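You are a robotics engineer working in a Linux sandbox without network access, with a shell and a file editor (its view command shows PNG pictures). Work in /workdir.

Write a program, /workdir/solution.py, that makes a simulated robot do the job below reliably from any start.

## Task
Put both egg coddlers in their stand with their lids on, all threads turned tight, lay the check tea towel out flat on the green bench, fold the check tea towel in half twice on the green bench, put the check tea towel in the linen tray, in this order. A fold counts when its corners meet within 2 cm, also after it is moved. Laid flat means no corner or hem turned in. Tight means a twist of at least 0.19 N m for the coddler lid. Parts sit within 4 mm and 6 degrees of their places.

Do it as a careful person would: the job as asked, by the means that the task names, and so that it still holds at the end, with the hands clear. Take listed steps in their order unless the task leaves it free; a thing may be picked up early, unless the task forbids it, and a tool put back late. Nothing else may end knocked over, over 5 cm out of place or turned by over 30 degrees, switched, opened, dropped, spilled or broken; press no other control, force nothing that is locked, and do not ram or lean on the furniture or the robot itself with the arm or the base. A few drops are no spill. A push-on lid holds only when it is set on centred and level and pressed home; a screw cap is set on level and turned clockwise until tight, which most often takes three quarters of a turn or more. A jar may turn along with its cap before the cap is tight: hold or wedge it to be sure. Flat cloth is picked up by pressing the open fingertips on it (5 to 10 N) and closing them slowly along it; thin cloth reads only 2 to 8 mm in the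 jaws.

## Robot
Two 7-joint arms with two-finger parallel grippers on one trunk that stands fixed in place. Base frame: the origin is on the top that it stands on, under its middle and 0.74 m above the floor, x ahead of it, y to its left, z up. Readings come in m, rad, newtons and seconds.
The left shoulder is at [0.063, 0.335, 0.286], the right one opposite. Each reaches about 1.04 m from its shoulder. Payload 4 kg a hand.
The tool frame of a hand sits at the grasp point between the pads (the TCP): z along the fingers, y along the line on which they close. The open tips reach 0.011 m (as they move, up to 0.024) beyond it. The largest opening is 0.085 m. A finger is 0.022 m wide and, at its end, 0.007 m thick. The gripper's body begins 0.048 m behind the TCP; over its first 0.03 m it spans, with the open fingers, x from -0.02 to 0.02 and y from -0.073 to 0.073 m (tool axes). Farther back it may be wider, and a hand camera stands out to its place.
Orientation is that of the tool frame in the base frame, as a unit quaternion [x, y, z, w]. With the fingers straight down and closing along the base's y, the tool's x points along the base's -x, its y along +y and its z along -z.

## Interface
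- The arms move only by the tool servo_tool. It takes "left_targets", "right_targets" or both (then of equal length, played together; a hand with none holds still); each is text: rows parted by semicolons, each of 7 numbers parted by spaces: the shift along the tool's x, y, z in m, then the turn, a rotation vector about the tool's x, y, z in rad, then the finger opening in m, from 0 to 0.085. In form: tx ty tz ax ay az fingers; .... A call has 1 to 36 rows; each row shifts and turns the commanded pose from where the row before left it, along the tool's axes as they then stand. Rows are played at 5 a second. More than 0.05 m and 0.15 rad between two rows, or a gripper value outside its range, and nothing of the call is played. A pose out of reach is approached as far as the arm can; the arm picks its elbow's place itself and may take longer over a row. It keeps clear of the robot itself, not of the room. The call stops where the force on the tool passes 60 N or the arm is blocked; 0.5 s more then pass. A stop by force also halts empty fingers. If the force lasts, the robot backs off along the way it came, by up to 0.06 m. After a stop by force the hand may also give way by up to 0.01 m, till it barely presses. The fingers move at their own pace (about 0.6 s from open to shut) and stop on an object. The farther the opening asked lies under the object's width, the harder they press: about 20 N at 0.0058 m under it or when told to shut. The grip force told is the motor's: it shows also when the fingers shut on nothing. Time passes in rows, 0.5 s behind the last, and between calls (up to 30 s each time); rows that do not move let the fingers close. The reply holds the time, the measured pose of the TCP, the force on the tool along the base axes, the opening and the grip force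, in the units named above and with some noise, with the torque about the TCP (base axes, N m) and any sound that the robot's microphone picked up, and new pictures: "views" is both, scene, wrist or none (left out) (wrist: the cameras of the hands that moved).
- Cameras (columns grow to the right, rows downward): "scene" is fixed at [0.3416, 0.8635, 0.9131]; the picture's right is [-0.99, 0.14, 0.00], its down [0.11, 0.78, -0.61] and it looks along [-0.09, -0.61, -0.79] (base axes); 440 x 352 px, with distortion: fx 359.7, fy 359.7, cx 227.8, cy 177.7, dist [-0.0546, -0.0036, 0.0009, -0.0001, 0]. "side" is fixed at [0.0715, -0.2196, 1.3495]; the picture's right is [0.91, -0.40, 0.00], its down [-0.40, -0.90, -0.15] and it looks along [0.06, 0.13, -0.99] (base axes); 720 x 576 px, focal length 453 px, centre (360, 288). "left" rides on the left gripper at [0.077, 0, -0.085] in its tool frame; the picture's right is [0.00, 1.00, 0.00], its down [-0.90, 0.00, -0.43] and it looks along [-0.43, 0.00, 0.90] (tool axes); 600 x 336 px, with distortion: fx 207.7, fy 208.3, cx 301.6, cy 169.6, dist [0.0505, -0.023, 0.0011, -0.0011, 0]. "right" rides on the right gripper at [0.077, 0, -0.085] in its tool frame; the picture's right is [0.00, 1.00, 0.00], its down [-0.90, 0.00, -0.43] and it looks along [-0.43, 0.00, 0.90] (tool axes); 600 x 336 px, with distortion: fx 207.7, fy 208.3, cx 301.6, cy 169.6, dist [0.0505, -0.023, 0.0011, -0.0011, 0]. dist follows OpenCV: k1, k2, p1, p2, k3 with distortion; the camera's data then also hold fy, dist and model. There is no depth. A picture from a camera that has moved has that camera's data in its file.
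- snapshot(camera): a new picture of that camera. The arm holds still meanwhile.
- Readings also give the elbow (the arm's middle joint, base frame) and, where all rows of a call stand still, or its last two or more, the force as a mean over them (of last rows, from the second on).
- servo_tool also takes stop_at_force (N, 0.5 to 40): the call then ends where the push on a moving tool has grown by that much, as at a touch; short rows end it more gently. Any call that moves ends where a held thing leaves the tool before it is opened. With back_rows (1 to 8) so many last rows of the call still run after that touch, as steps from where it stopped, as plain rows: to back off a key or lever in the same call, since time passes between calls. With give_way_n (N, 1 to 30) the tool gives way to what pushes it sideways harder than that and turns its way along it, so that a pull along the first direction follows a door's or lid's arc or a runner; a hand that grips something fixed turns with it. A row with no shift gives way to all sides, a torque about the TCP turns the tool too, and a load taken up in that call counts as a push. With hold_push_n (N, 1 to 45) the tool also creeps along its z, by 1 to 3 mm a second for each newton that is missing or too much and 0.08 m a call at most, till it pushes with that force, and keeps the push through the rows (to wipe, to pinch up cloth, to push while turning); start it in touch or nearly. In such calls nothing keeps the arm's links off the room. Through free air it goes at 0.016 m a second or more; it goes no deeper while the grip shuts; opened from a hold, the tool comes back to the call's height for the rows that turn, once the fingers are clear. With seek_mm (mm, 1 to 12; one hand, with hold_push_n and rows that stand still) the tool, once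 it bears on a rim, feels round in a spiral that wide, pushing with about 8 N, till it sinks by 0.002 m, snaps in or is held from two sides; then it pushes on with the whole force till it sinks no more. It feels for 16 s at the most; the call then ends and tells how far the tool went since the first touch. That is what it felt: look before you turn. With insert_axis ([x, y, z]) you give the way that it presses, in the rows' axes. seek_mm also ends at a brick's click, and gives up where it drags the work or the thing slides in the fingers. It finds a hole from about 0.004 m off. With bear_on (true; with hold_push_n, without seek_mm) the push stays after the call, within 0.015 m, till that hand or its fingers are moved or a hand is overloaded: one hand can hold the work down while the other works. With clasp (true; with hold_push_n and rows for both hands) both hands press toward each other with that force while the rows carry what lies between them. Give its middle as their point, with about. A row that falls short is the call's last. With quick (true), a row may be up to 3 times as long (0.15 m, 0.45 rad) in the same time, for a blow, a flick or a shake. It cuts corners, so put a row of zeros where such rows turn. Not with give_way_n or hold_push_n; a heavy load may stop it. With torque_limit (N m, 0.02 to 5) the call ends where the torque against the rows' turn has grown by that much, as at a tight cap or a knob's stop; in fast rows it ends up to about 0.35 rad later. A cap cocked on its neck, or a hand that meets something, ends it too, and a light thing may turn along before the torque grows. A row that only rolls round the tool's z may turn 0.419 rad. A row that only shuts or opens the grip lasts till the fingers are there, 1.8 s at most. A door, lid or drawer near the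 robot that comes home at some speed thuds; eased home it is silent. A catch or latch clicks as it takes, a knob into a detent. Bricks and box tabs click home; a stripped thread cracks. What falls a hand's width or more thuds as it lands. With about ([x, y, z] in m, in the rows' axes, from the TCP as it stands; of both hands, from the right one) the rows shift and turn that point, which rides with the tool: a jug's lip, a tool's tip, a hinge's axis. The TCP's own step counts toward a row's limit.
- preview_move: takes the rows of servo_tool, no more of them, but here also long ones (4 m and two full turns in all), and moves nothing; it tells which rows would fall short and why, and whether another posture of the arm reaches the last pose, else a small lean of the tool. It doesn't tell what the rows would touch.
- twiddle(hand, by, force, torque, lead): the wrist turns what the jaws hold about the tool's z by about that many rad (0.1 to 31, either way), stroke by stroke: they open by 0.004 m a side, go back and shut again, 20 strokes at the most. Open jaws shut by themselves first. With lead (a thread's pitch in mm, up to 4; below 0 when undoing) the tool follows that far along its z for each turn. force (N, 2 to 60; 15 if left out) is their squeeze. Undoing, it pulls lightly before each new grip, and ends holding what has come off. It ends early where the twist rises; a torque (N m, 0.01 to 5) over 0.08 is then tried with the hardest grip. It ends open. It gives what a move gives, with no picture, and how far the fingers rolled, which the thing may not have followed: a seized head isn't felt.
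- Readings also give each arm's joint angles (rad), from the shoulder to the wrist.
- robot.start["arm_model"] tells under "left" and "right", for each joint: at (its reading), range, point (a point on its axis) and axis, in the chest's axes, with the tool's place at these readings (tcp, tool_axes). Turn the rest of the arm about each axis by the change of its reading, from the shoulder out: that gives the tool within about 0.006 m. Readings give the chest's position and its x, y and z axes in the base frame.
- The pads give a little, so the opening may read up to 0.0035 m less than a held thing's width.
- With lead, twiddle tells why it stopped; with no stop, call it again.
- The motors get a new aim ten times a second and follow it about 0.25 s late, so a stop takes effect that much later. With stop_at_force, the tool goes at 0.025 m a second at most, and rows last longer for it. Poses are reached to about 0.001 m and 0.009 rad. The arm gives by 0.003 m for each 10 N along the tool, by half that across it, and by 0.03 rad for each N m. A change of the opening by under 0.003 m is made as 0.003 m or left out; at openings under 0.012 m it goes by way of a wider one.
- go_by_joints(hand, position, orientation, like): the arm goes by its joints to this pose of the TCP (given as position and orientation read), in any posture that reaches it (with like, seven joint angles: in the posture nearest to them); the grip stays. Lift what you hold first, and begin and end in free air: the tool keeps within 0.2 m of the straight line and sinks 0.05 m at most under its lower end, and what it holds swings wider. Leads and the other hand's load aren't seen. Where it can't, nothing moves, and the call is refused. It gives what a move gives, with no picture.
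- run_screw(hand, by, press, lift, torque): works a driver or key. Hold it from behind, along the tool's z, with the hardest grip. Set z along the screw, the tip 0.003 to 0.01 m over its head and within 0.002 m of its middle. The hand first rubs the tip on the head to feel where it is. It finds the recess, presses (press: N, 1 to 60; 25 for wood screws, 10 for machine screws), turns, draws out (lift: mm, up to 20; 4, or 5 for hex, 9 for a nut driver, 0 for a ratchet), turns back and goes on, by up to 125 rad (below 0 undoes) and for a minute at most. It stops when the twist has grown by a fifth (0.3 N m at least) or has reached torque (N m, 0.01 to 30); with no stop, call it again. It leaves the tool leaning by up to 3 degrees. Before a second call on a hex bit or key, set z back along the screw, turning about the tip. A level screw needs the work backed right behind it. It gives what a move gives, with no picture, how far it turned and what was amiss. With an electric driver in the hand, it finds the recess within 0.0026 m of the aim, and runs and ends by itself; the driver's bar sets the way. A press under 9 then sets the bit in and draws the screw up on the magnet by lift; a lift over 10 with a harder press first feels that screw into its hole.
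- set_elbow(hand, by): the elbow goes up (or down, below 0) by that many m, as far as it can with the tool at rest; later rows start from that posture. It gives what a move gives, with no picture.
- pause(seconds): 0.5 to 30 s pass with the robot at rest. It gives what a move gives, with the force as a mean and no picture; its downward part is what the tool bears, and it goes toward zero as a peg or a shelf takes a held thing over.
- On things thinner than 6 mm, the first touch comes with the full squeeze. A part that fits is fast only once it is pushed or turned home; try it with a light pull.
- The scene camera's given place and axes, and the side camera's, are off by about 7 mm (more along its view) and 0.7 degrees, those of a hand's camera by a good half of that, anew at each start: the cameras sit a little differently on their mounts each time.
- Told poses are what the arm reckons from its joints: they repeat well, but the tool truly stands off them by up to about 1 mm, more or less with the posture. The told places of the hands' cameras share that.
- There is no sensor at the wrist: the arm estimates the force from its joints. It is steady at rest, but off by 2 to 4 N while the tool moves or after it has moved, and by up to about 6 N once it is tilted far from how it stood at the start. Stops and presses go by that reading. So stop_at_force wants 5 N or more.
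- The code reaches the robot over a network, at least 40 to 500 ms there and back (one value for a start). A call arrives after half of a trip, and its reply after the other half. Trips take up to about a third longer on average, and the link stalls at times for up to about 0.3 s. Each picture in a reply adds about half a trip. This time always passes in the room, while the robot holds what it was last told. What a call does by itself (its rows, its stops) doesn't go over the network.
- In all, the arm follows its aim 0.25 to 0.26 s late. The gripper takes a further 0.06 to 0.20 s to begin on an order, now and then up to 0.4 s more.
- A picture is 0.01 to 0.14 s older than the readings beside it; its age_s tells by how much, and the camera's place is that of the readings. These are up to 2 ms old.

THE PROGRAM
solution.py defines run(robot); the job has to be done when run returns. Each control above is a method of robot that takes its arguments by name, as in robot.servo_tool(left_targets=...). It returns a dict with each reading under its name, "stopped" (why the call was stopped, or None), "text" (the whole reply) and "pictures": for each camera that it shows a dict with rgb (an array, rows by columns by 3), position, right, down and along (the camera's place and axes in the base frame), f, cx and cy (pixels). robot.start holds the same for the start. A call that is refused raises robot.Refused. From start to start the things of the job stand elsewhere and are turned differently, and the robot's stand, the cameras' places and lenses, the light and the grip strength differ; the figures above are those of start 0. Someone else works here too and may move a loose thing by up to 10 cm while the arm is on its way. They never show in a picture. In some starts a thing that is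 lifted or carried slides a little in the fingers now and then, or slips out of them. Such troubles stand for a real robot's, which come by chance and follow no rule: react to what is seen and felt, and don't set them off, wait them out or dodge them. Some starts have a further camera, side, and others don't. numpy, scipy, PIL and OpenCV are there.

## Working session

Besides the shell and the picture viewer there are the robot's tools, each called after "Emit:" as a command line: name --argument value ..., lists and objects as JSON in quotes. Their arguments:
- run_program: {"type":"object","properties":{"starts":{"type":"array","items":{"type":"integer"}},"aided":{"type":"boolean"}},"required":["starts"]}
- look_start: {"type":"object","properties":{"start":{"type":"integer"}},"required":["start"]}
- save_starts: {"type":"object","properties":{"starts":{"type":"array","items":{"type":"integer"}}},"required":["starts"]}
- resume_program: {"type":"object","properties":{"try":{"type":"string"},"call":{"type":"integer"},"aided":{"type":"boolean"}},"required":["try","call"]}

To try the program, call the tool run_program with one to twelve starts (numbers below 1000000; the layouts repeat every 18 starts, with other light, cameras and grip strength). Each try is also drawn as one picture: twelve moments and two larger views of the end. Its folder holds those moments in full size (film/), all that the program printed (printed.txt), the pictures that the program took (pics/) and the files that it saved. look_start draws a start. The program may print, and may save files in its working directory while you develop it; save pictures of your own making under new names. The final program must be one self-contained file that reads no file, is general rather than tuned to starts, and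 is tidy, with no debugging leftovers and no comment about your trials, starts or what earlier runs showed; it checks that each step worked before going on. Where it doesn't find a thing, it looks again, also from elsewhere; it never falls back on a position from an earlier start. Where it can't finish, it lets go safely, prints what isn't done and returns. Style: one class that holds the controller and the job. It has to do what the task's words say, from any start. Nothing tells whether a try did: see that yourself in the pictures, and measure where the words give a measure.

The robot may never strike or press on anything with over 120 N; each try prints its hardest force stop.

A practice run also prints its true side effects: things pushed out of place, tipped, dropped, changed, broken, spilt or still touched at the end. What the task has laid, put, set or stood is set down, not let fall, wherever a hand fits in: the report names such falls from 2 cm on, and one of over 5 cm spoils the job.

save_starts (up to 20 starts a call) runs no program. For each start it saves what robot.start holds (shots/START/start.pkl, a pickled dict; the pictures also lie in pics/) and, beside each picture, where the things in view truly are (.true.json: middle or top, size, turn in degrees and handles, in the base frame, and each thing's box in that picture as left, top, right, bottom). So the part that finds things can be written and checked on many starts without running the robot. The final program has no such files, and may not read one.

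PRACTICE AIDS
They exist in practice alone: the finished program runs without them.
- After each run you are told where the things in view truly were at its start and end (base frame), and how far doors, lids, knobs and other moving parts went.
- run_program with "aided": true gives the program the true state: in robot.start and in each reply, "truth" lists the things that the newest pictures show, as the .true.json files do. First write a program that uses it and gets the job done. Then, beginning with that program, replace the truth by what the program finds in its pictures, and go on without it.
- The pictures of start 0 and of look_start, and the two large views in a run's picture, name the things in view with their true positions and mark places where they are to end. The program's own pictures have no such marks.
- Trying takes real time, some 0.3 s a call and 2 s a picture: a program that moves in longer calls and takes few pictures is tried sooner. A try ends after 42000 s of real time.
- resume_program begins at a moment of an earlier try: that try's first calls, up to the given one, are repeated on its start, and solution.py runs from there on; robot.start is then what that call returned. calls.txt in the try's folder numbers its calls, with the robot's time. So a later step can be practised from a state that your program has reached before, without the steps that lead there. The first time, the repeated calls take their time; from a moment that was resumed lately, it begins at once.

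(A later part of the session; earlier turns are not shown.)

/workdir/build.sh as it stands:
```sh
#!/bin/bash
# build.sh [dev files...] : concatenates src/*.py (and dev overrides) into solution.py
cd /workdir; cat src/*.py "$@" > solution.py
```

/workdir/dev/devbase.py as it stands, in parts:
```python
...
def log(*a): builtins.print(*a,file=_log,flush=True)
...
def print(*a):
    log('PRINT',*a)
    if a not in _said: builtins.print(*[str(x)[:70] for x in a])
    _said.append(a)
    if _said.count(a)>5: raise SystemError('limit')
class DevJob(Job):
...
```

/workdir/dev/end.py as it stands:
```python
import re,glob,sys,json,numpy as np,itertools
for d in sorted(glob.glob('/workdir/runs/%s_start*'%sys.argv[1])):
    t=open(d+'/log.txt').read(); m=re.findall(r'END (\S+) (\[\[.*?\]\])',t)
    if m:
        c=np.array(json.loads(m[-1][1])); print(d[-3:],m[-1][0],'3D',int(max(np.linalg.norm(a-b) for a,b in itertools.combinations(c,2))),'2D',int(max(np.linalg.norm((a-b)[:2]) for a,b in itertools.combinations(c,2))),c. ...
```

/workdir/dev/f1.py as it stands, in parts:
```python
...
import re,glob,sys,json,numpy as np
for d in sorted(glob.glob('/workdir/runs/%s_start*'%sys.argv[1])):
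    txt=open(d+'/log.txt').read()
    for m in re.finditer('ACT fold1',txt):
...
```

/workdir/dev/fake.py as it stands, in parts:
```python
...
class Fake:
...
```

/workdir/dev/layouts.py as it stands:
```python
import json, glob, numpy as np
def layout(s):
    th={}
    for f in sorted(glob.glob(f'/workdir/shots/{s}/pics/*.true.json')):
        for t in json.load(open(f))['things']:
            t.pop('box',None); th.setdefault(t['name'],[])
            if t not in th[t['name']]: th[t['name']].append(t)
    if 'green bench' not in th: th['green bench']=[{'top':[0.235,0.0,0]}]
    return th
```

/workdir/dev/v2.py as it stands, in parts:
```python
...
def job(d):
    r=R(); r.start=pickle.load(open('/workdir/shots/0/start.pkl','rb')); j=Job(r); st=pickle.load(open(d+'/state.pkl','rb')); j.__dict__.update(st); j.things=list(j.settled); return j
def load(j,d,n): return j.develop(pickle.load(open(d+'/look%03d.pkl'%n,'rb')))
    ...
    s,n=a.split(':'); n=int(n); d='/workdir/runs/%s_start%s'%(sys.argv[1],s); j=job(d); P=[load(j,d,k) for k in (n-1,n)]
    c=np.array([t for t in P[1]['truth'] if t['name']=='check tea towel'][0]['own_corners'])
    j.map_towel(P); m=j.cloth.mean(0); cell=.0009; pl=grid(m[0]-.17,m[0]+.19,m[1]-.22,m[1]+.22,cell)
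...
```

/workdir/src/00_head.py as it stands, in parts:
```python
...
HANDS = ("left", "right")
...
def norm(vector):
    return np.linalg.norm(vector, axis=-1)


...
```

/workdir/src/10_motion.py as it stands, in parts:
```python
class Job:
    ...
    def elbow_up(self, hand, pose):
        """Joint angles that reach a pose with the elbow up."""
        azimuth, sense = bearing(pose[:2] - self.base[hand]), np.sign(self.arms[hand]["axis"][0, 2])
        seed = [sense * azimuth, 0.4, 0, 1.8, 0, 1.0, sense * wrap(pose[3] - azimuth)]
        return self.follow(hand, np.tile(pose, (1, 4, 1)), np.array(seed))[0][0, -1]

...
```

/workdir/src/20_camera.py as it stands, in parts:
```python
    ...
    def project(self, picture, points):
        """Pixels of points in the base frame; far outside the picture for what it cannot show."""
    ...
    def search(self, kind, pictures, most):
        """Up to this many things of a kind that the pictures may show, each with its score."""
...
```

View /workdir/view/a.png

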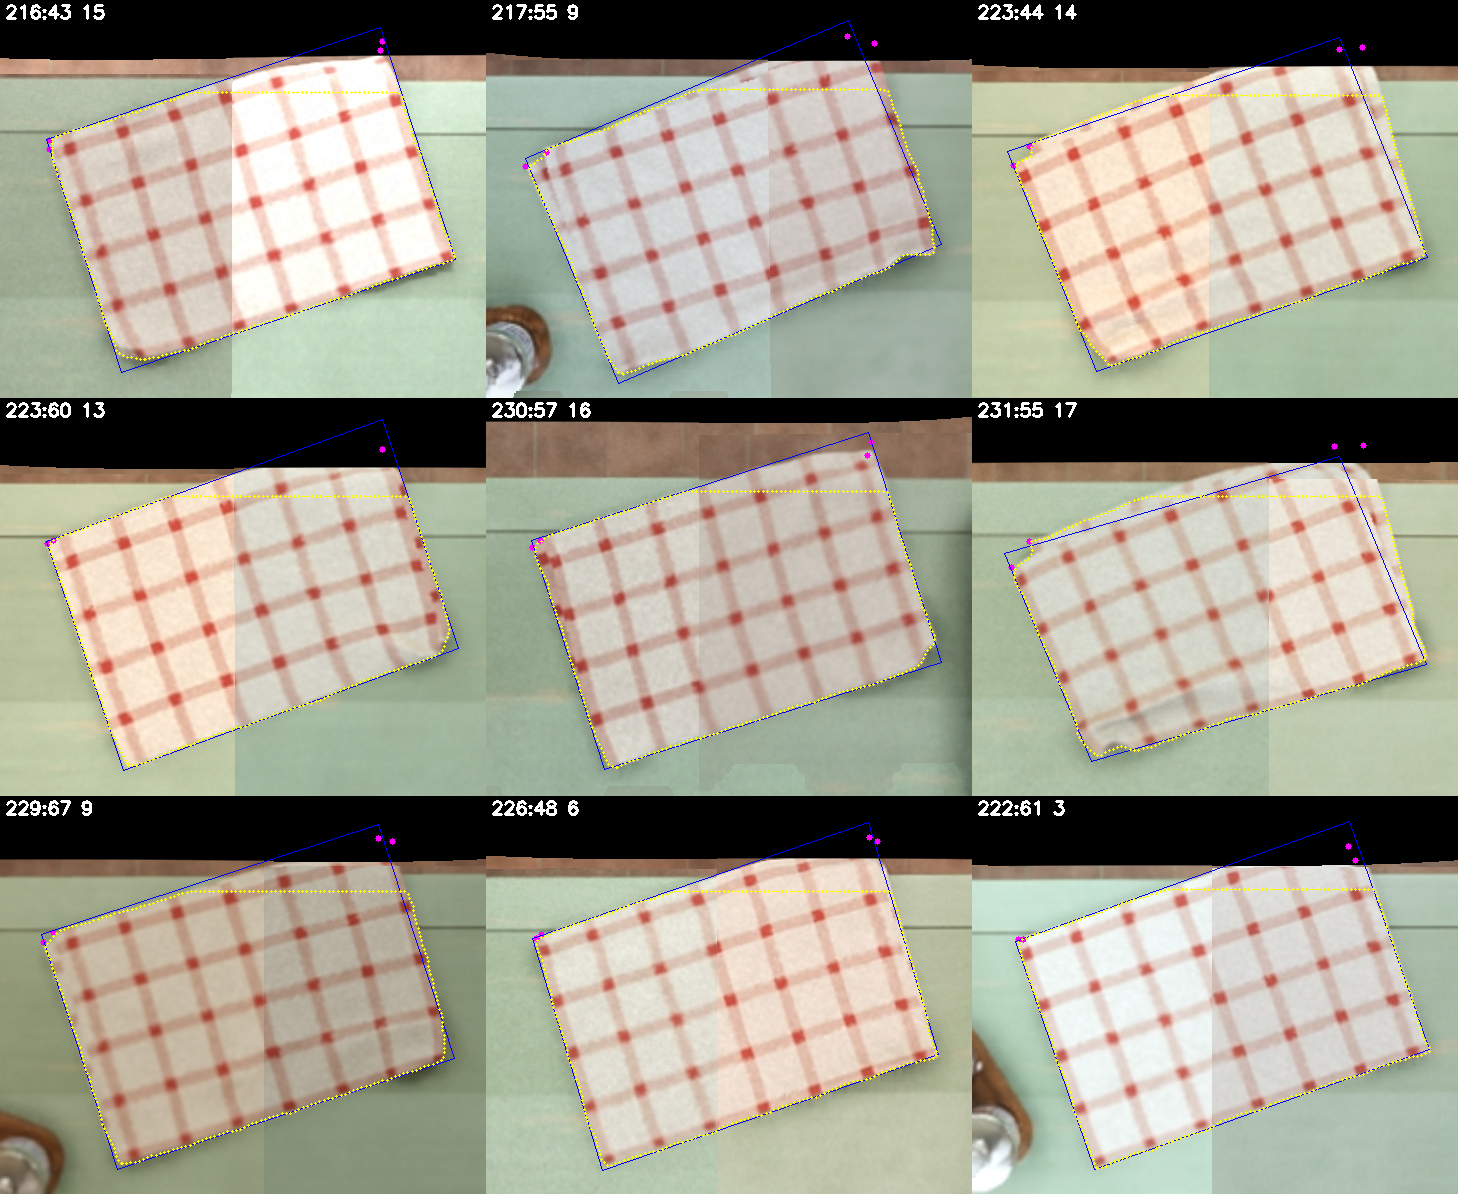

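```bash
cd /workdir; cat > dev/v3.py <<'E'
"""v3.py RUN k : the k-th nip pictures of all starts, with true corners"""
import sys,glob,re
sys.argv,A=sys.argv[:1],sys.argv[1:]; __name__='x'
exec(open('/workdir/dev/v2.py').read())
tiles=[]
for d in sorted(glob.glob('/workdir/runs/%s_start*'%A[0])):
    txt=open(d+'/log.txt').read(); ns=re.findall(r'nipped (.*)\n.*?nip pic (\d+)',txt)
    if len(ns)<=int(A[1]): continue
    j=job(d); p=load(j,d,int(ns[int(A[1])][1])); c=np.array([t for t in p['truth'] if t['name']=='check tea towel'][0]['own_corners'])
    im=cv2.resize(p['rgb'],None,fx=2,fy=2)
    for q in j.project(p,c): cv2.circle(im,tuple(np.int32(2*q).tolist()),4,(255,0,255),-1)
    im=im[200:600,360:840].copy(); cv2.putText(im,'%s %.4f'%(d[-3:],p['gaps'][p['hand']]),(5,18),0,.6,(0,255,255),2); tiles.append(im)
while len(tiles)%3: tiles.append(0*tiles[0])
cv2.imwrite('/workdir/view/a.png',np.vstack([np.hstack(tiles[i:i+3]) for i in range(0,len(tiles),3)])[:,:,::-1])
E
python3 dev/v3.py 037 0; grep -h -A0 "nipped" runs/037_start*/log.txt | awk '{print}' | sed -E 's/\[[^]]*\]//g' | tr -s ' ' | tr '\n' ';'
```

```text
 808s nipped 0.0420 F 0.0023 F;--; 873s nipped 0.0300 F 0.0100 F;--; 885s nipped 0.0040 F 0.0100 F;--; 723s nipped 0.0420 F 0.0020 F;--; 789s nipped 0.0305 F 0.0045 F;--; 801s nipped 0.0031 F 0.0045 F;--; 643s nipped 0.0425 F 0.0025 F;--; 704s nipped 0.0301 F 0.0105 F;--; 716s nipped 0.0121 F 0.0105 F;--; 950s nipped 0.0417 F 0.0021 F;--; 1046s nipped 0.0300 F 0.0045 F;--; 1060s nipped 0.0036 F 0.0045 F;--; 878s nipped 0.0425 F 0.0023 F;--; 943s nipped 0.0304 F 0.0047 F;--; 956s nipped 0.0039 F 0.0047 F;--; 674s nipped 0.0424 F 0.0024 F;--; 776s nipped 0.0300 F 0.0065 F;--; 789s nipped 0.0041 F 0.0065 F;--; 1042s nipped 0.0419 F 0.0029 F;--; 1100s nipped 0.0301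 F 0.0052 F;--; 1111s nipped 0.0040 F 0.0052 F;--; 873s nipped 0.0420 F 0.0024 F;--; 974s nipped 0.0304 F 0.0112 F;--; 986s nipped 0.0044 F 0.0112 F;--; 829s nipped 0.0417 F 0.0027 F;--; 891s nipped 0.0304 F 0.0055 F;--; 903s nipped 0.0035 F 0.0055 F;
```

View /workdir/view/a.png

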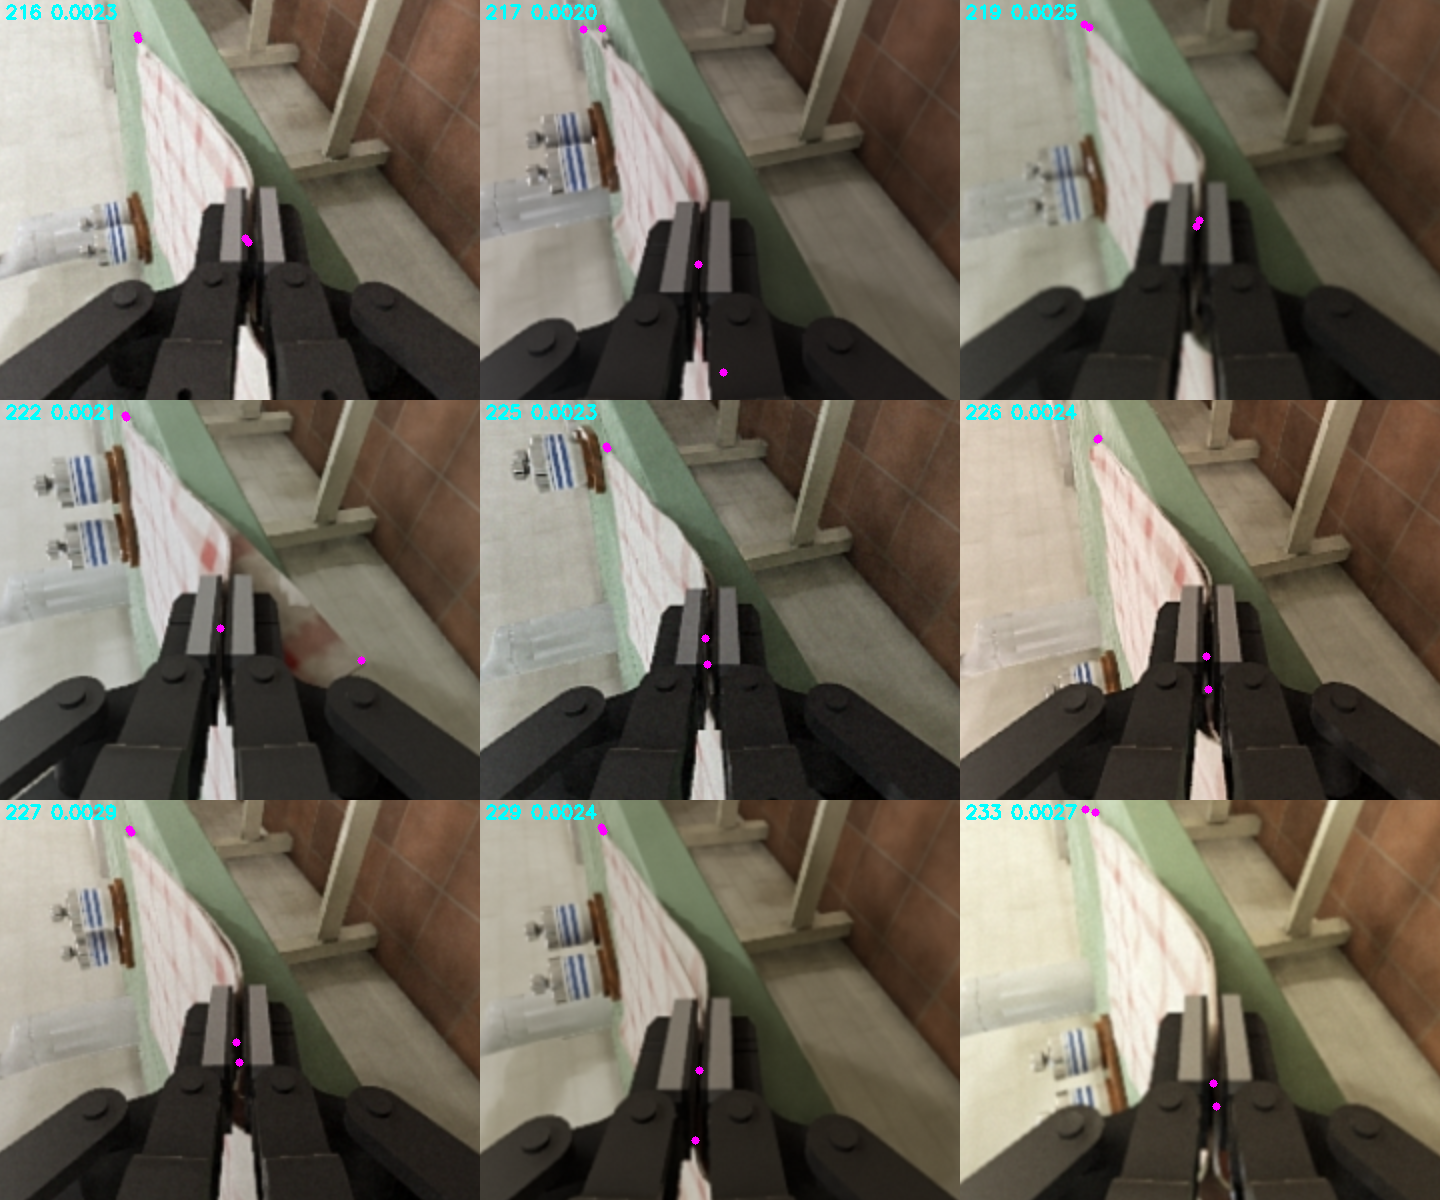

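```bash
cd /workdir; cat > dev/f1.py <<'E'
"""fold-1 results: top-bottom (along,inward) at the left and right, pinch gaps"""
import re,glob,sys,json,numpy as np
for d in sorted(sum((glob.glob('/workdir/runs/%s_start*'%r) for r in sys.argv[1:]),[])):
    txt=open(d+'/log.txt').read()
    for m in re.finditer('ACT fold1',txt):
        rest=txt[m.end():]; v=re.search(r'VIEW pics (\d+) (\[\[.*?\]\]) open (\S+) top (\S+)\n(.*)\n(.*)',rest)
        if not v: continue
        part=rest[:v.start()]; c=np.array(json.loads(v[2]),float); o=np.argsort(-c[:,1]); f=lambda a:'%3d,%3d'%tuple(a)
        a=np.array(json.loads(re.findall(r'VIEW pics \d+ (\[\[.*?\]\])',txt[:m.start()])[-1]),float)
        G=[re.search(t+r' \[(.*?)\] (\S+) F\[(.*?)\] \[(.*?)\] (\S+) F\[(.*?)\]',part) for t in('pressed','hang','laid')]
        gaps=' '.join('%.1f/%.1f'%(1000*float(g[2]),1000*float(g[5])) for g in G if g)
        pl,pr=(1000*np.array(G[0][k].split(),float) for k in(1,4))
        leftnear=pl[0]<pr[0]; top=(a[:,1]>a[:,1].mean())!=leftnear   # corners of the half that ends on top
        near=a[:,0]<a[:,0].mean(); R=np.array([[.952,.305],[-.305,.952]]); out=[]; offs=[]
        for side,p in ((near==leftnear,pl),(near!=leftnear,pr)):
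            out.append(R@(c[side&top][0,:2]-c[side&~top][0,:2])); e=a[side&top][0,:2]-a[side&~top][0,:2]; e/=np.linalg.norm(e); offs.append((p[:2]-a[side,:2].mean(0))@e)
        if float(v[3])>.6: print(d[-3:],'miss',gaps); continue
        print(d[-3:],'pic',v[1],'near' if leftnear else 'far ','L',f(out[0]),' R',f(out[1]),' off %4.1f %4.1f'%tuple(offs),gaps,'roll',(pl[5]).round(),(pr[5]).round(),'Fz',G[0][3].split()[-1],G[0][6].split()[-1],'OK' if 'fold2' in v[6] else 'xx')
E
python3 dev/f1.py 036 037
```

```text
200 pic 52 far  L   0,  4  R  -4,  1  off -2.6  1.5 2.4/2.4 2.4/2.4 2.4/2.4 roll 6.0 8.0 Fz 18. 18. OK
202 pic 49 near L   0,  3  R  -6, -1  off  1.2 -3.1 3.1/2.8 2.8/2.5 2.8/2.5 roll -8.0 4.0 Fz 18. 17. OK
203 pic 52 near L  -2, -3  R   0, -4  off  1.8 -6.3 2.9/2.9 2.9/2.9 2.9/2.9 roll -8.0 2.0 Fz 18. 17. OK
205 pic 50 far  L  -3,  4  R  -3,  2  off -5.4  1.3 2.4/2.7 2.4/2.4 2.0/2.4 roll 6.0 6.0 Fz 18. 20. OK
206 miss 0.8/2.4
206 pic 52 far  L  -7, -3  R  -2,  0  off -3.4 -1.2 2.4/2.4 2.4/2.4 2.4/2.4 roll 2.0 14.0 Fz 18. 18. OK
206 pic 83 near L   0, -6  R  -3, -6  off  2.7 -0.1 2.4/2.9 2.4/2.4 2.4/2.4 roll -4.0 6.0 Fz 18. 18. OK
206 pic 98 near L   1, -5  R  -4,-11  off  5.7 -2.0 2.4/2.4 1.9/2.4 1.9/2.4 roll -4.0 10.0 Fz 18. 17. xx
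209 pic 51 far  L  -3, -6  R -16, -7  off -2.9 -0.4 2.5/2.5 2.5/2.5 2.5/2.5 roll 4.0 6.0 Fz 19. 19. OK
214 pic 61 far  L  -5,  0  R -10,  2  off -1.6  2.0 2.4/2.4 2.4/2.4 2.4/2.4 roll 4.0 8.0 Fz 19. 18. OK
215 pic 56 near L  -4,  4  R  -2, -1  off  1.1 -3.6 2.4/2.4 2.4/2.4 2.4/2.4 roll -8.0 4.0 Fz 18. 18. OK
216 pic 43 far  L  -7,  2  R  -7,  3  off -1.8  0.7 2.3/2.3 2.3/2.3 2.3/2.3 roll 6.0 2.0 Fz 18. 17. xx
216 pic 57 far  L  -3,  2  R  -3,  0  off -1.4 -0.3 2.3/2.3 2.3/2.3 2.3/2.3 roll 6.0 8.0 Fz 19. 17. OK
217 pic 55 near L  -6, 22  R  13, 21  off -3.1 -7.3 4.8/2.0 2.0/1.7 2.0/1.7 roll -8.0 12.0 Fz 17. 17. OK
219 pic 54 near L  -2,  5  R  -4,  2  off  2.7 -3.1 2.5/2.5 2.5/2.5 2.5/2.5 roll -12.0 6.0 Fz 18. 18. OK
222 pic 61 near L  -1, -3  R -13, -2  off -0.2 -1.2 2.4/3.6 2.4/2.7 2.4/2.7 roll -12.0 2.0 Fz 18. 17. OK
223 pic 44 far  L  11,-18  R  -4,-20  off -5.0 -1.5 2.1/2.4 2.1/2.1 2.1/2.1 roll 10.0 10.0 Fz 18. 18. xx
223 pic 60 far  L   0, -6  R   0,  0  off -4.5 -3.8 4.6/2.4 2.4/2.1 2.4/2.1 roll 4.0 4.0 Fz 18. 18. xx
225 miss 28.1/26.1
225 pic 62 far  L  -2,  0  R  -5, -4  off -4.0 -0.6 2.3/2.3 2.3/2.3 2.3/2.3 roll 0.0 6.0 Fz 18. 17. OK
226 pic 48 far  L   2, -5  R  -4, -5  off -0.1  1.7 2.4/2.4 2.4/2.4 2.4/2.4 roll 12.0 4.0 Fz 18. 17. OK
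227 pic 79 far  L  -2,  0  R  -6,  1  off -4.3  1.3 2.3/2.9 2.3/2.9 2.3/2.9 roll 8.0 8.0 Fz 18. 20. OK
229 miss 2.0/3.6
229 pic 67 near L  -5, 11  R   6, 10  off  0.7 -3.3 2.4/3.2 2.4/2.4 2.4/2.4 roll -6.0 6.0 Fz 17. 19. OK
230 pic 45 far  L -29, -7  R -134, 68  off -2.1 -0.7 2.5/1.4 roll 4.0 10.0 Fz 19. 17. xx
230 pic 57 far  L  -3,  8  R  -9,  7  off -5.2  3.2 2.5/2.9 2.5/2.9 2.5/2.9 roll 2.0 6.0 Fz 18. 17. xx
231 pic 55 near L  17,-22  R  -6,-25  off -2.1 -2.1 2.0/2.4 2.0/2.4 2.0/2.4 roll -14.0 10.0 Fz 18. 18. xx
233 pic 58 near L  -1, -6  R  -4, -5  off  2.0 -7.3 2.3/2.0 2.3/2.0 2.3/2.0 roll -10.0 -2.0 Fz 19. 17. OK
```

```bash
cd /workdir
cd runs; grep -n -m1 -A8 "ACT fold1" 037_start225/log.txt | cut -c1-260; grep -B7 "held up" 037_start223/log.txt | cut -c1-330 | head -24;  grep -B9 "held up" 037_start230/log.txt | cut -c1-330 | head -24; grep -h TEXT 037_start*/log.txt | sed -E 's/[0-9.-]+/N/g' | cut -c1-150| sort | uniq -c | sort -rn | head
```

```text
139:  ACT fold1
140-   room [-0.0813  0.0239 -0.0813  0.0239] twist [8.8106 6.4957 9.7028 7.3879]
141-  [333] stopped: stopped in row 7 (left hand): the held thing left the tool; the commanded pose is now the measured one
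142-[333] 736s pressed [ 0.546 -0.02   0.025 -3.142 -0.006  0.004] 0.0281 F[-1. -0.  2.] [ 0.268 -0.015  0.026  0.002  0.008  0.012] 0.0261 F[-1. -2.  1.]
143-[340] 750s VIEW pics 54 [[242,-219,1],[556,-234,1],[563,196,1],[248,193,1]] open 0.98 top 0.011
144-   sides [0.0977 0.1123 0.1006 0.1029] stray 0.0091
145-[343] 753s VIEW pics 56 [[242,-219,1],[556,-234,1],[563,196,1],[248,193,1]] open 0.98 top 0.011
146-   sides [ 0.0004 -0.0056  0.0042 -0.013 ] stray 0.0078
147-   hems [(42, 1, 1), (40, 1, 1), (31, 1, 1), (30, 1, 1)]
  [315] TEXT ['left hand out of reach, approached as far as the arm can: row 1']
  [316] TEXT ['left hand out of reach, approached as far as the arm can: row 1 (row 1: joint 1 at its end (1 is at the shoulder); short by 0.015 m and 0.017 rad)']
[316] 706s short [ 0.227  0.14   0.056 -1.569 -0.038 -0.044] 0.0024 F[-2. -3.  2.] [ 0.213 -0.137  0.054  1.582 -0.048  0.051] 0.0024 F[2. 3. 0.]
  [317] TEXT ['left hand out of reach, approached as far as the arm can: row 1']
  [318] TEXT ['left hand out of reach, approached as far as the arm can: row 1 (row 1: joint 1 at its end (1 is at the shoulder); short by 0.014 m and 0.017 rad)']
[318] 708s short [ 0.227  0.14   0.056 -1.569 -0.038 -0.044] 0.0024 F[-2. -3.  2.] [ 0.212 -0.136  0.054  1.579 -0.052  0.044] 0.0024 F[1. 2. 0.]
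  [319] TEXT ['left hand out of reach, approached as far as the arm can: row 1']
PRINT Trying again: the hands were held up.
  [276] TEXT ['left hand out of reach, approached as far as the arm can: row 1 (row 1: joint 1 at its end (1 is at the shoulder); short by 0.011 m and 0.017 rad)']
[276] 607s short [ 0.196  0.196  0.05  -1.569 -0.192 -0.126] 0.0014 F[-1. -3. -0.] [ 0.182 -0.12   0.045  1.579 -0.055  0.036] 0.0025 F[-1.  3.  1.]
  [277] TEXT ['left hand out of reach, approached as far as the arm can: row 1']
  [278] TEXT ['left hand out of reach, approached as far as the arm can: row 1 (row 1: joint 1 at its end (1 is at the shoulder); short by 0.011 m and 0.017 rad)']
[278] 609s short [ 0.195  0.197  0.05  -1.569 -0.192 -0.126] 0.0014 F[-2. -3. -1.] [ 0.182 -0.119  0.044  1.579 -0.049  0.041] 0.0025 F[-1.  3.  1.]
  [279] TEXT ['left hand out of reach, approached as far as the arm can: row 1']
  [280] TEXT ['left hand out of reach, approached as far as the arm can: row 1 (row 1: joint 1 at its end (1 is at the shoulder); short by 0.011 m and 0.017 rad)']
[280] 611s short [ 0.195  0.196  0.05  -1.562 -0.189 -0.134] 0.0014 F[-2. -3. -0.] [ 0.182 -0.119  0.044  1.577 -0.047  0.041] 0.0025 F[-1.  2.  1.]
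  [281] TEXT ['left hand out of reach, approached as far as the arm can: row 1']
PRINT Trying again: the hands were held up.
     27   [N] TEXT ['left hand out of reach, approached as far as the arm can: row N (row N: joint N, N at its end (N is at the shoulder); short by N m and N 
     22   [N] TEXT ['left hand out of reach, approached as far as the arm can: row N']
     10   [N] TEXT ['left hand out of reach, approached as far as the arm can: row N (row N: joint N at its end (N is at the shoulder); short by N m and N rad
      6   [N] TEXT ['right hand out of reach, approached as far as the arm can: row N']
      4   [N] TEXT ['right hand out of reach, approached as far as the arm can: row N (row N: joint N, N at its end (N is at the shoulder); short by N m and N
      2   [N] TEXT ['left hand out of reach, approached as far as the arm can: row N (row N: the arm would meet the other arm; short by N m and N rad)']
```

```bash
cd /workdir/runs; for s in 217 219 222 231; do grep -m3 -A3 "ACT shake" 037_start$s/log.txt | grep -E "pressed|stopped|hang" | cut -c1-220; done; grep -B6 "finger met" 037_start229/log.txt | cut -c1-260
```

```text
[248] 458s pressed [ 0.235 -0.03   0.029 -0.489  0.008 -0.006] 0.0008 F[-1. -1. 14.] [ 0.404 -0.115  0.025 -0.487  0.006  0.01 ] 0.0000 F[-3. -1. 13.]
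[257] 483s pressed [ 0.317  0.049  0.027 -1.203  0.01   0.01 ] 0.0020 F[ 2.  1. 14.] [ 0.386 -0.133  0.026 -1.21  -0.     0.007] 0.0020 F[-1.  0. 12.]
[260] 496s hang [ 0.374  0.158  0.452 -1.574  0.003  0.006] 0.0020 F[ 2. -0.  0.] [ 0.374 -0.243  0.453 -1.568  0.001  0.001] 0.0020 F[ 0.  1. -1.]
[193] 371s pressed [ 0.269  0.046  0.027 -1.377  0.009  0.008] 0.0068 F[ 4.  1. 12.] [ 0.307 -0.164  0.025 -1.387  0.     0.003] 0.0009 F[-1. -2. 14.]
[203] 394s pressed [ 0.265  0.047  0.027 -1.324  0.007  0.008] 0.0019 F[ 2. -0. 13.] [ 0.317 -0.162  0.026 -1.335 -0.001  0.007] 0.0009 F[-1. -2. 11.]
[213] 420s pressed [ 0.268  0.049  0.027 -1.345  0.006  0.005] 0.0043 F[ 2.  0. 12.] [ 0.315 -0.168  0.026 -1.351 -0.004  0.002] 0.0025 F[-4. -5. 15.]
[216] 430s hang [ 0.375  0.141  0.452 -1.571 -0.001  0.004] 0.0028 F[ 1. -1.  0.] [ 0.376 -0.259  0.452 -1.568  0.001  0.001] 0.0025 F[ 1. -3. -1.]
[207] 489s pressed [ 0.394 -0.014  0.026 -1.586  0.013  0.002] 0.0021 F[ 1.  0. 13.] [ 0.39  -0.232  0.026 -1.596 -0.009  0.003] 0.0012 F[-3.  2. 12.]
[216] 513s pressed [ 0.41  -0.012  0.026 -1.666  0.007  0.007] 0.0012 F[ 1.  0. 13.] [ 0.39  -0.233  0.026 -1.661 -0.001  0.011] 0.0021 F[-4. -1. 13.]
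[225] 542s pressed [ 0.41  -0.008  0.026 -1.799  0.005  0.009] 0.0027 F[ 1. -2. 13.] [ 0.354 -0.231  0.026 -1.806 -0.006  0.002] 0.0033 F[-3.  1. 14.]
[228] 554s hang [ 0.427  0.118  0.452 -1.574  0.    -0.003] 0.0024 F[ 2. -1.  1.] [ 0.428 -0.282  0.452 -1.578 -0.003 -0.   ] 0.0033 F[-2.  2.  1.]
[204] 410s pressed [ 0.29   0.039  0.027 -0.843  0.008  0.001] 0.0032 F[ 0.  2. 13.] [ 0.404 -0.088  0.026 -0.849  0.     0.004] 0.0012 F[-1. -0. 13.]
[213] 437s pressed [ 0.332  0.05   0.028 -1.559 -0.001  0.004] 0.0065 F[ 0.  1. 13.] [ 0.332 -0.119  0.026 -1.559 -0.    -0.003] 0.0060 F[-1.  0. 13.]
  [216] stopped: stopped in row 16 (right hand): the force on the tool changed by as much as was asked; the commanded pose now 
[378] 917s pressed [ 0.55   0.108  0.026 -0.008  0.005 -0.16 ] 0.0000 F[-5. -0. 20.] [ 0.548 -0.005  0.027 -0.     0.004  0.16 ] 0.0000 F[-7.  1. 20.]
[382] 922s VIEW pics 74 [[605,115,-25],[608,106,3],[603,122,-4],[610,104,-25]] open 0.26 top 0.019
   sides: off 0.0013 skew -0.021
[385] 925s VIEW pics 76 [[605,115,-25],[608,106,3],[603,122,-4],[610,104,-25]] open 0.26 top 0.019
   tray [ 0.4244 -0.4974] 0.2 tray [-3.6  0.6] (0.61) 0.0
  [389] stopped: stopped in row 13 (right hand): the force on the tool changed by as much as was asked; the commanded pose now 
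PRINT Trying again: a finger met the bench's edge.
```

```bash
cd /workdir/runs; grep -B24 "held up" 037_start223/log.txt | cut -c1-250 | head -17;  grep -B24 "held up" 037_start230/log.txt | cut -c1-250 | head -17; grep -c TEXT 037_start*/log.txt; grep -h "joint.*, .* at its end" 037_start*/log.txt | cut -c1-220 | awk 'NR%4==1'
```

```text
  [293] stopped: stopped in row 5 (left hand): the force on the tool changed by as much as was asked; the commanded pose now li
[293] 646s hang [ 0.427  0.08   0.452  1.568 -0.057 -0.006] 0.0024 F[-3. -4.  1.] [ 0.427 -0.08   0.452  1.566  0.059  0.003] 0.0035 F[ 0.  2. -1.]
[296] 658s laid [ 0.179  0.079  0.033  1.576 -0.048  0.   ] 0.0024 F[-2. -5.  3.] [ 0.183 -0.081  0.032  1.571  0.049 -0.007] 0.0035 F[0. 4. 2.]
[301] 665s VIEW pics 50 [[530,-130,1],[404,-120,1],[128,76,1],[436,83,1]] open 0.57 top 0.022
   sides [ 0.0315 -0.1513  0.053  -0.1576] stray 0.0723
   hems [(30, 1, 0), (23, 1, 1)]
  ACT hem 30 c1 [0.4251 0.084 ] [0.1399 0.0774]
   room [ 0.0101 -0.1219  0.0101 -0.1219] twist [ 7.092  10.3229  6.1438  9.3747]
  [303] TEXT ['left hand out of reach, approached as far as the arm can: row 1']
[305] 681s pressed [ 0.423  0.053  0.026 -3.106 -0.004  0.002] 0.0024 F[-3. -3. 14.] [ 0.153  0.052  0.025  0.132 -0.038  0.005] 0.0024 F[ 0. -0. 13.]
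  [308] stopped: stopped in row 5 (left hand): the force on the tool changed by as much as was asked; the commanded pose now li
[308] 690s hang [ 0.429  0.142  0.452 -1.569  0.007 -0.001] 0.0024 F[-1. -4.  1.] [ 0.428 -0.138  0.451  1.582  0.006  0.003] 0.0024 F[-1.  2. -0.]
  [312] TEXT ['left hand out of reach, approached as far as the arm can: row 7 (row 7: joint 1 at its end (1 is at the shoulder); short by 0.007 m and 0.0 rad)']
[312] 702s short [ 0.227  0.139  0.056 -1.569 -0.034 -0.045] 0.0024 F[-1. -4.  1.] [ 0.223 -0.14   0.055  1.574 -0.045  0.034] 0.0024 F[1. 5. 0.]
  [313] TEXT ['left hand out of reach, approached as far as the arm can: row 1']
  [314] TEXT ['left hand out of reach, approached as far as the arm can: row 1 (row 1: joint 1 at its end (1 is at the shoulder); short by 0.011 m and 0.017 rad)']
[314] 704s short [ 0.227  0.139  0.056 -1.569 -0.037 -0.042] 0.0024 F[-1. -2.  1.] [ 0.217 -0.137  0.056  1.579 -0.048  0.051] 0.0024 F[2. 2. 0.]
  [256] stopped: stopped in row 11 (right hand): the force on the tool changed by as much as was asked; the commanded pose now 
[256] 548s hang [ 0.326  0.21   0.451  1.565 -0.013 -0.001] 0.0032 F[-1. -6. -0.] [ 0.326 -0.129  0.453  1.574  0.004  0.001] 0.0014 F[-2.  5. -1.]
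[259] 559s laid [0.183 0.202 0.034 1.57  0.302 0.045] 0.0032 F[-1. -7.  2.] [ 0.184 -0.127  0.032  1.569 -0.047  0.044] 0.0014 F[-1.  5.  0.]
[264] 567s VIEW pics 49 [[186,-155,13],[224,91,2],[267,276,1],[443,101,2]] open 0.57 top 0.035
   sides [-0.0682 -0.0707 -0.03   -0.1062] stray 0.0958
   hems [(35, 0, 0), (17, 0, 0)]
  ACT hem 35 c0 [ 0.1938 -0.1495] [0.4296 0.0903]
   room [-0.1181  0.007  -0.1181  0.007 ] twist [ 8.616   4.885  10.2343  6.5033]
  [266] TEXT ['left hand out of reach, approached as far as the arm can: row 1']
[268] 585s pressed [ 0.401  0.098  0.026 -2.141 -0.005  0.003] 0.0022 F[-3. -0. 14.] [ 0.183 -0.121  0.026  0.699 -0.042  0.001] 0.0032 F[ 1. -1. 16.]
  [271] stopped: stopped in row 4 (left hand): the force on the tool changed by as much as was asked; the commanded pose now li
[271] 595s hang [ 0.328  0.202  0.453 -1.576  0.01  -0.001] 0.0014 F[-2. -5. -1.] [ 0.327 -0.122  0.453  1.578  0.013  0.001] 0.0025 F[-2.  4. -1.]
  [274] TEXT ['left hand out of reach, approached as far as the arm can: row 6 (row 6: joint 1 at its end (1 is at the shoulder); short by 0.004 m and 0.017 rad)']
[274] 605s short [ 0.197  0.196  0.051 -1.57  -0.19  -0.128] 0.0014 F[-1. -5. -1.] [ 0.191 -0.121  0.05   1.574 -0.054 -0.003] 0.0025 F[-1.  4.  1.]
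  [275] TEXT ['left hand out of reach, approached as far as the arm can: row 1']
  [276] TEXT ['left hand out of reach, approached as far as the arm can: row 1 (row 1: joint 1 at its end (1 is at the shoulder); short by 0.011 m and 0.017 rad)']
[276] 607s short [ 0.196  0.196  0.05  -1.569 -0.192 -0.126] 0.0014 F[-1. -3. -0.] [ 0.182 -0.12   0.045  1.579 -0.055  0.036] 0.0025 F[-1.  3.  1.]
037_start216/log.txt:10
037_start217/log.txt:11
037_start219/log.txt:0
037_start222/log.txt:6
037_start223/log.txt:9
037_start225/log.txt:0
037_start226/log.txt:4
037_start227/log.txt:14
037_start229/log.txt:3
037_start230/log.txt:11
037_start231/log.txt:1
037_start233/log.txt:2
  [242] TEXT ['left hand out of reach, approached as far as the arm can: row 10 (row 10: joint 1, 6 at its end (1 is at the shoulder); short by 0.004 m and 0.0 rad)']
  [294] TEXT ['right hand out of reach, approached as far as the arm can: row 1 (row 1: joint 1, 7 at its end (1 is at the shoulder); short by 0.008 m and 0.035 rad)']
  [105] TEXT ['left hand out of reach, approached as far as the arm can: row 1 (row 1: joint 6, 7 at its end (1 is at the shoulder); short by 0.001 m and 0.122 rad)']
  [169] TEXT ['left hand out of reach, approached as far as the arm can: row 25 (row 25: joint 6, 7 at its end (1 is at the shoulder); short by 0.001 m and 0.14 rad)']
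  [70] TEXT ['left hand out of reach, approached as far as the arm can: row 5 (row 5: joint 6, 7 at its end (1 is at the shoulder); short by 0.001 m and 0.105 rad)']
  [78] TEXT ['left hand out of reach, approached as far as the arm can: row 5 (row 5: joint 6, 7 at its end (1 is at the shoulder); short by 0.001 m and 0.105 rad)']
  [86] TEXT ['left hand out of reach, approached as far as the arm can: row 13 (row 13: joint 6, 7 at its end (1 is at the shoulder); short by 0.004 m and 0.14 rad)']
  [197] TEXT ['left hand out of reach, approached as far as the arm can: row 1 (row 1: joint 6, 7 at its end (1 is at the shoulder); short by 0.001 m and 0.122 rad)']
```

```bash
cd /workdir; ./build.sh dev/devbase.py; cat > /tmp/a.py <<'E'
exec(open('/workdir/dev/fake.py').read())
r=Fake(7); j=r.job=DevJob(r)
for h in HANDS: print(h,j.arms[h]['range'].tolist(),j.arms[h]['point'].round(3).tolist())
for p in ([0.227,0.14,0.056,-1.569,-0.038,-0.044],[0.196,0.196,0.05,-1.569,-0.192,-0.126],[.43,.142,.452,-1.57,0,0]):
    builtins.print(j.elbow_up('left',np.array(p)))
for h in HANDS: builtins.print(h,j.arms[h]['range'].round(2).tolist())
import glob
for s in (223,230):
  for f in sorted(glob.glob('/workdir/runs/037_start%d/look0[45][0-9].pkl'%s))[8:14:2]:
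    q=pickle.load(open(f,'rb')); builtins.print(f[-16:],q['call'],q['angles']['left'][0].round(2),q['angles']['right'][0].round(2))
E
python3 /tmp/a.py; sed -n 306,316p runs/037_start223/calls.txt
```

```text
left [[-3.05433, 3.05433], [-2.19911, 2.19911], [-3.05433, 3.05433], [0.034 [[0.06, 0.33, 0.158], [0.056, 0.334, 0.286], [0.117, 0.395, 0.478], [0
right [[-3.05433, 3.05433], [-2.19911, 2.19911], [-3.05433, 3.05433], [0.034 [[0.06, -0.33, 0.158], [0.061, -0.335, 0.286], [0.154, -0.321, 0.474],
[ 0.8188  0.4437 -0.0215  2.4063  0.0052  0.3493  0.7246]
[0.8292 0.4812 0.0018 2.4508 0.0811 0.4375 0.6517]
[ 0.473   0.2602  0.009   1.0891 -0.0024  1.7923  1.1051]
left [[-3.05, 3.05], [-2.2, 2.2], [-3.05, 3.05], [0.03, 2.53], [-3.05, 3.05], [-2.04, 2.04], [-3.05, 3.05]]
right [[-3.05, 3.05], [-2.2, 2.2], [-3.05, 3.05], [0.03, 2.53], [-3.05, 3.05], [-2.04, 2.04], [-3.05, 3.05]]
t223/look048.pkl 285 [ 1.5  -0.13  0.62  1.58  0.21  1.57 -0.87] [-1.    0.2  -1.99  1.54  0.32  1.59 -0.97]
t223/look050.pkl 301 [ 2.29 -0.38  1.02  1.59  0.49  1.68 -1.22] [ 0.54 -0.09 -0.2   1.56  0.1   1.54 -0.73]
t223/look052.pkl 328 [ 2.24  0.46  2.21  1.59 -0.36  1.65 -0.08] [ 0.35 -0.09 -0.35  1.56  0.08  1.54 -0.7 ]
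t230/look048.pkl 263 [ 1.87 -0.31  0.83  1.63  0.38  1.63 -1.01] [ 0.6  -0.01 -0.26  1.49  0.13  1.55 -0.86]
t230/look050.pkl 289 [ 2.22  0.48  2.33  1.64 -0.37  1.66  0.08] [ 0.77 -0.02 -0.08  1.5   0.13  1.55 -0.85]
t230/look052.pkl 304 [ 2.53  0.35  2.4   1.65 -0.21  1.57 -0.14] [ 0.97 -0.03  0.11  1.51  0.13  1.55 -0.85]
306 682.8 s servo_tool
307 688.6 s servo_tool
308 690.2 s servo_tool
309 690.4 s snapshot
310 692.2 s set_elbow
311 700.1 s servo_tool
312 702.2 s servo_tool
313 703.2 s set_elbow
314 704.0 s servo_tool
315 705.0 s set_elbow
316 705.8 s servo_tool
```

```bash
cd /workdir; cat > /tmp/a.py <<'E'
import glob,pickle,re,numpy as np
for d in sorted(glob.glob('/workdir/runs/037_start*')):
    t=open(d+'/log.txt').read(); o=[]
    for n in re.findall(r'VIEW pics (\d+)',t):
        q=pickle.load(open(d+'/look%03d.pkl'%int(n),'rb'))['angles']; o.append('%.0f/%.0f'%(10*q['left'][0,2],10*q['right'][0,2]))
    print(d[-3:],*o)
E
python3 /tmp/a.py; for s in 216 217 227; do grep -m3 -B3 -A2 "at its end" runs/037_start$s/log.txt | cut -c1-200 | head -12; done
```

```text
216 -0/-10 -0/-10 3/-3 3/-4 3/-0 3/0 10/-2 8/-3 10/-3 22/-2 22/-5 4/-1 4/-1 10/-2 0/5 1/6 1/7 -0/5 1/-1
217 -4/-2 -4/-2 -4/-1 -4/-1 1/-1 1/3 2/8 1/8 1/1 3/0 3/2 3/3 2/6 2/8 2/7 2/5 4/2 4/2 3/2
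219 -8/-8 -8/-8 -7/-23 -7/-23 -1/-26 -1/-25 -1/-24 4/-6 5/0 5/1 6/0 7/3 2/3 4/4 2/4 2/4 5/2 5/2 5/5
222 -1/-7 -1/-7 -1/-9 -1/-9 -0/-2 -0/-2 0/-2 0/2 6/4 6/-1 1/-4 1/-5 2/-1 3/-1 3/1 -4/-2 -3/-2 -4/1 -4/0 5/-1 5/-1 -0/3
223 -10/-11 -10/-11 -3/-23 -1/-11 -1/-24 8/-16 6/-11 6/-20 10/-2 22/-4 -5/-1 -1/0 -0/0 9/-1 7/-2 4/-1 6/-2 -3/3 -2/3 -2/2
225 4/-26 4/-26 4/-25 4/-25 8/-24 5/-24 -1/7 -5/4 0/2 1/2 4/3 2/2 2/2 2/1 6/0 1/1 -2/5 -1/7 -1/7 -2/5 1/3 1/3 1/5
226 -10/-9 -10/-9 2/-2 3/-2 3/-3 1/-3 2/-2 2/-2 8/-5 -2/6 -1/7 -2/3 -2/1 -2/1 -2/7 -2/7 -2/8 -2/7 -1/5 -1/5 -1/-1
227 -7/-26 -7/-26 -5/-11 -5/-11 -0/-22 0/-20 3/1 2/1 0/-1 0/-2 -1/-3 7/-3 3/-3 3/-1 2/-1 10/-4 0/5 1/6 1/7 -0/5 2/2 2/2 2/3
229 -4/-2 -4/-2 -4/-6 -4/-6 1/-1 1/-2 8/-4 6/1 4/-3 6/-0 4/-1 3/-3 4/-2 5/-2 6/-0 1/5 3/6 2/6 1/4 -2/0 -2/1 -2/1 2/0 2/0 2/3
230 -7/-2 -7/-2 -7/-6 -7/-6 4/0 23/3 24/5 0/-1 0/-1 8/-3 23/-1 24/1 24/4 4/-7 4/-7 5/-0 7/1 3/3 4/7 3/4 4/7 4/7
231 -2/-7 -2/-7 -2/-4 -2/-4 -2/-1 -2/1 2/3 8/3 5/1 3/1 4/0 5/3 4/2 5/8 7/5 8/6 5/3 2/1 3/0 4/1
233 -2/-2 -2/-2 -2/-6 -2/-6 1/-3 2/-5 2/3 4/2 5/-7 4/1 8/2 10/-8 8/-3 6/-4 6/-2 5/-1 -6/5 -6/6 -3/2 -3/2 6/1 6/1 -1/5
  [236] stopped: stopped in row 5 (left hand): the force on the tool changed by as much as was asked; the commanded pose now li
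[236] 557s hang [ 0.428  0.086  0.453  1.568 -0.007  0.004] 0.0029 F[-2. -2.  0.] [ 0.426 -0.087  0.452  1.571  0.011 -0.   ] 0.0023 F[2. 3. 0.]
  [238] TEXT ['left hand out of reach, approached as far as the arm can: row 1']
  [239] TEXT ['left hand out of reach, approached as far as the arm can: row 4 (row 4: joint 1 at its end (1 is at the shoulder); short by 0.004 m and 0.0 rad)']
[240] 563s short [ 0.345  0.086  0.423  1.576 -0.001 -0.001] 0.0029 F[-1. -2.  1.] [ 0.349 -0.085  0.422  1.571 -0.004  0.001] 0.0023 F[1. 2. 1.]
  [242] TEXT ['left hand out of reach, approached as far as the arm can: row 10 (row 10: joint 1, 6 at its end (1 is at the shoulder); short by 0.004 m and 0.0 rad)']
[243] 571s short [ 0.262  0.085  0.417  1.571 -0.004 -0.001] 0.0023 F[-1. -1.  2.] [ 0.266 -0.085  0.417  1.569 -0.001 -0.004] 0.0023 F[ 2. -0.  2.]
[246] 585s laid [0.263 0.085 0.031 1.565 0.007 0.001] 0.0023 F[-1. -2.  2.] [ 0.262 -0.085  0.031  1.574  0.     0.003] 0.0023 F[1. 0. 2.]
--
[256] 617s pressed [ 0.521  0.066  0.025  3.136 -0.004  0.004] 0.0023 F[-1. -2. 12.] [ 0.246  0.066  0.025  0.144  0.008 -0.003] 0.0029 F[ 2. -1. 12.]
  [259] stopped: stopped in row 4 (left hand): the force on the tool changed by as much as was asked; the commanded pose now li
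[259] 626s hang [ 0.427  0.141  0.451 -1.574  0.003  0.   ] 0.0023 F[-2. -2. -0.] [ 0.426 -0.144  0.451  1.562  0.006  0.   ] 0.0023 F[1. 1. 0.]
[207] 368s turned [ 0.159   0.0356  0.088  -2.5803  0.0113  0.003 ] gap 0.0235 42.8 F [-2.2, 0.6, 42.0] Mz 0.24 jar [0.158, 0.035, 0.029] 0 lid [0.158, 0.035, 0.067] tilt 0 rel 158
  [212] locate pic 32 coddler [0.3 0.4] (0.42)
  [217] locate pic 33 stand [0.3 0.2] (0.71)
  [219] TEXT ['left hand out of reach, approached as far as the arm can: row 16 (row 16: joint 6, 7 at its end (1 is at the shoulder); short by 0.002 m and 0.14 rad)']
  [220] TEXT ['left hand out of reach, approached as far as the arm can: row 1 (row 1: joint 6, 7 at its end (1 is at the shoulder); short by 0.001 m and 0.122 rad)']
  [221] stopped: stopped in row 11 (left hand): the force on the tool changed by as much as was asked; the commanded pose now l
[221] 390s set down 0.0001 [ 0.2877  0.1723  0.1031  2.1266  0.0072 -0.0006] gap 0.0235 43.3 F [-0.1, -0.9, 0.4] Mz -0.05 jar [0.288, 0.173, 0.041] 0 lid [0.288, 0.173, 0.079] tilt 0 rel 158
--
[286] 573s pressed [ 0.173 -0.155  0.027  0.074  0.006 -0.012] 0.0067 F[-0. -1. 13.] [ 0.5   -0.125  0.026  0.036  0.004 -0.006] 0.0020 F[-0. -2. 13.]
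  [289] stopped: stopped in row 4 (right hand): the force on the tool changed by as much as was asked; the commanded pose now l
[289] 581s hang [ 0.377  0.106  0.335 -1.574 -0.001 -0.004] 0.0025 F[1. 1. 0.] [ 0.376 -0.242  0.333 -1.568 -0.    -0.008] 0.0020 F[-0. -2. -2.]
  [292] TEXT ['right hand out of reach, approached as far as the arm can: row 2 (row 2: joint 1, 7 at its end (1 is at the shoulder); short by 0.006 m and 0.035 rad)']
[54] 102s set down 0.0081 [ 0.4     0.1757  0.0604 -0.7825 -0.2979  0.0118] gap 0.054 31.4 F [0.0, -2.2, 9.5] Mz -0.19 jar [0.391, 0.183, 0.029] 1 lid [0.522, 0.264, 0.018] tilt 0 rel 272
  [56] stopped: stopped in row 2 (left hand): the force on the tool changed by as much as was asked; the commanded pose now li
  [60] locate pic 17 jar [ 0.4 -1. ] (0.34)
  [66] TEXT ['left hand out of reach, approached as far as the arm can: row 12 (row 12: joint 6, 7 at its end (1 is at the shoulder); short by 0.001 m and 0.105 rad)']
  [67] TEXT ['left hand out of reach, approached as far as the arm can: row 1 (row 1: joint 6, 7 at its end (1 is at the shoulder); short by 0.001 m and 0.122 rad)']
  [68] stopped: stopped in row 6 (left hand): the force on the tool changed by as much as was asked; the commanded pose now li
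[68] 131s rim 0.0086 [ 0.3986  0.1795  0.0586  1.9162  0.0056 -0.001 ] gap 0.0527 30.6 F [-1.7, -2.2, 0.0] Mz -0.18 jar [0.397, 0.184, 0.029] 0 lid [0.522, 0.264, 0.018] tilt 0 rel 237
[69] 132s set down 0.0085 [0.3987 0.1796 0.0585 1.9146 0.0021 0.0039] gap 0.0527 30.7 F [-3.1, -0.8, 7.6] Mz -0.19 jar [0.397, 0.184, 0.029] 0 lid [0.522, 0.264, 0.018] tilt 0 rel 236
  [70] TEXT ['left hand out of reach, approached as far as the arm can: row 5 (row 5: joint 6, 7 at its end (1 is at the shoulder); short by 0.001 m and 0.105 rad)']
  [71] TEXT ['left hand out of reach, approached as far as the arm can: row 1 (row 1: joint 6, 7 at its end (1 is at the shoulder); short by 0.001 m and 0.122 rad)']
  [72] stopped: stopped in row 6 (left hand): the force on the tool changed by as much as was asked; the commanded pose now li
```

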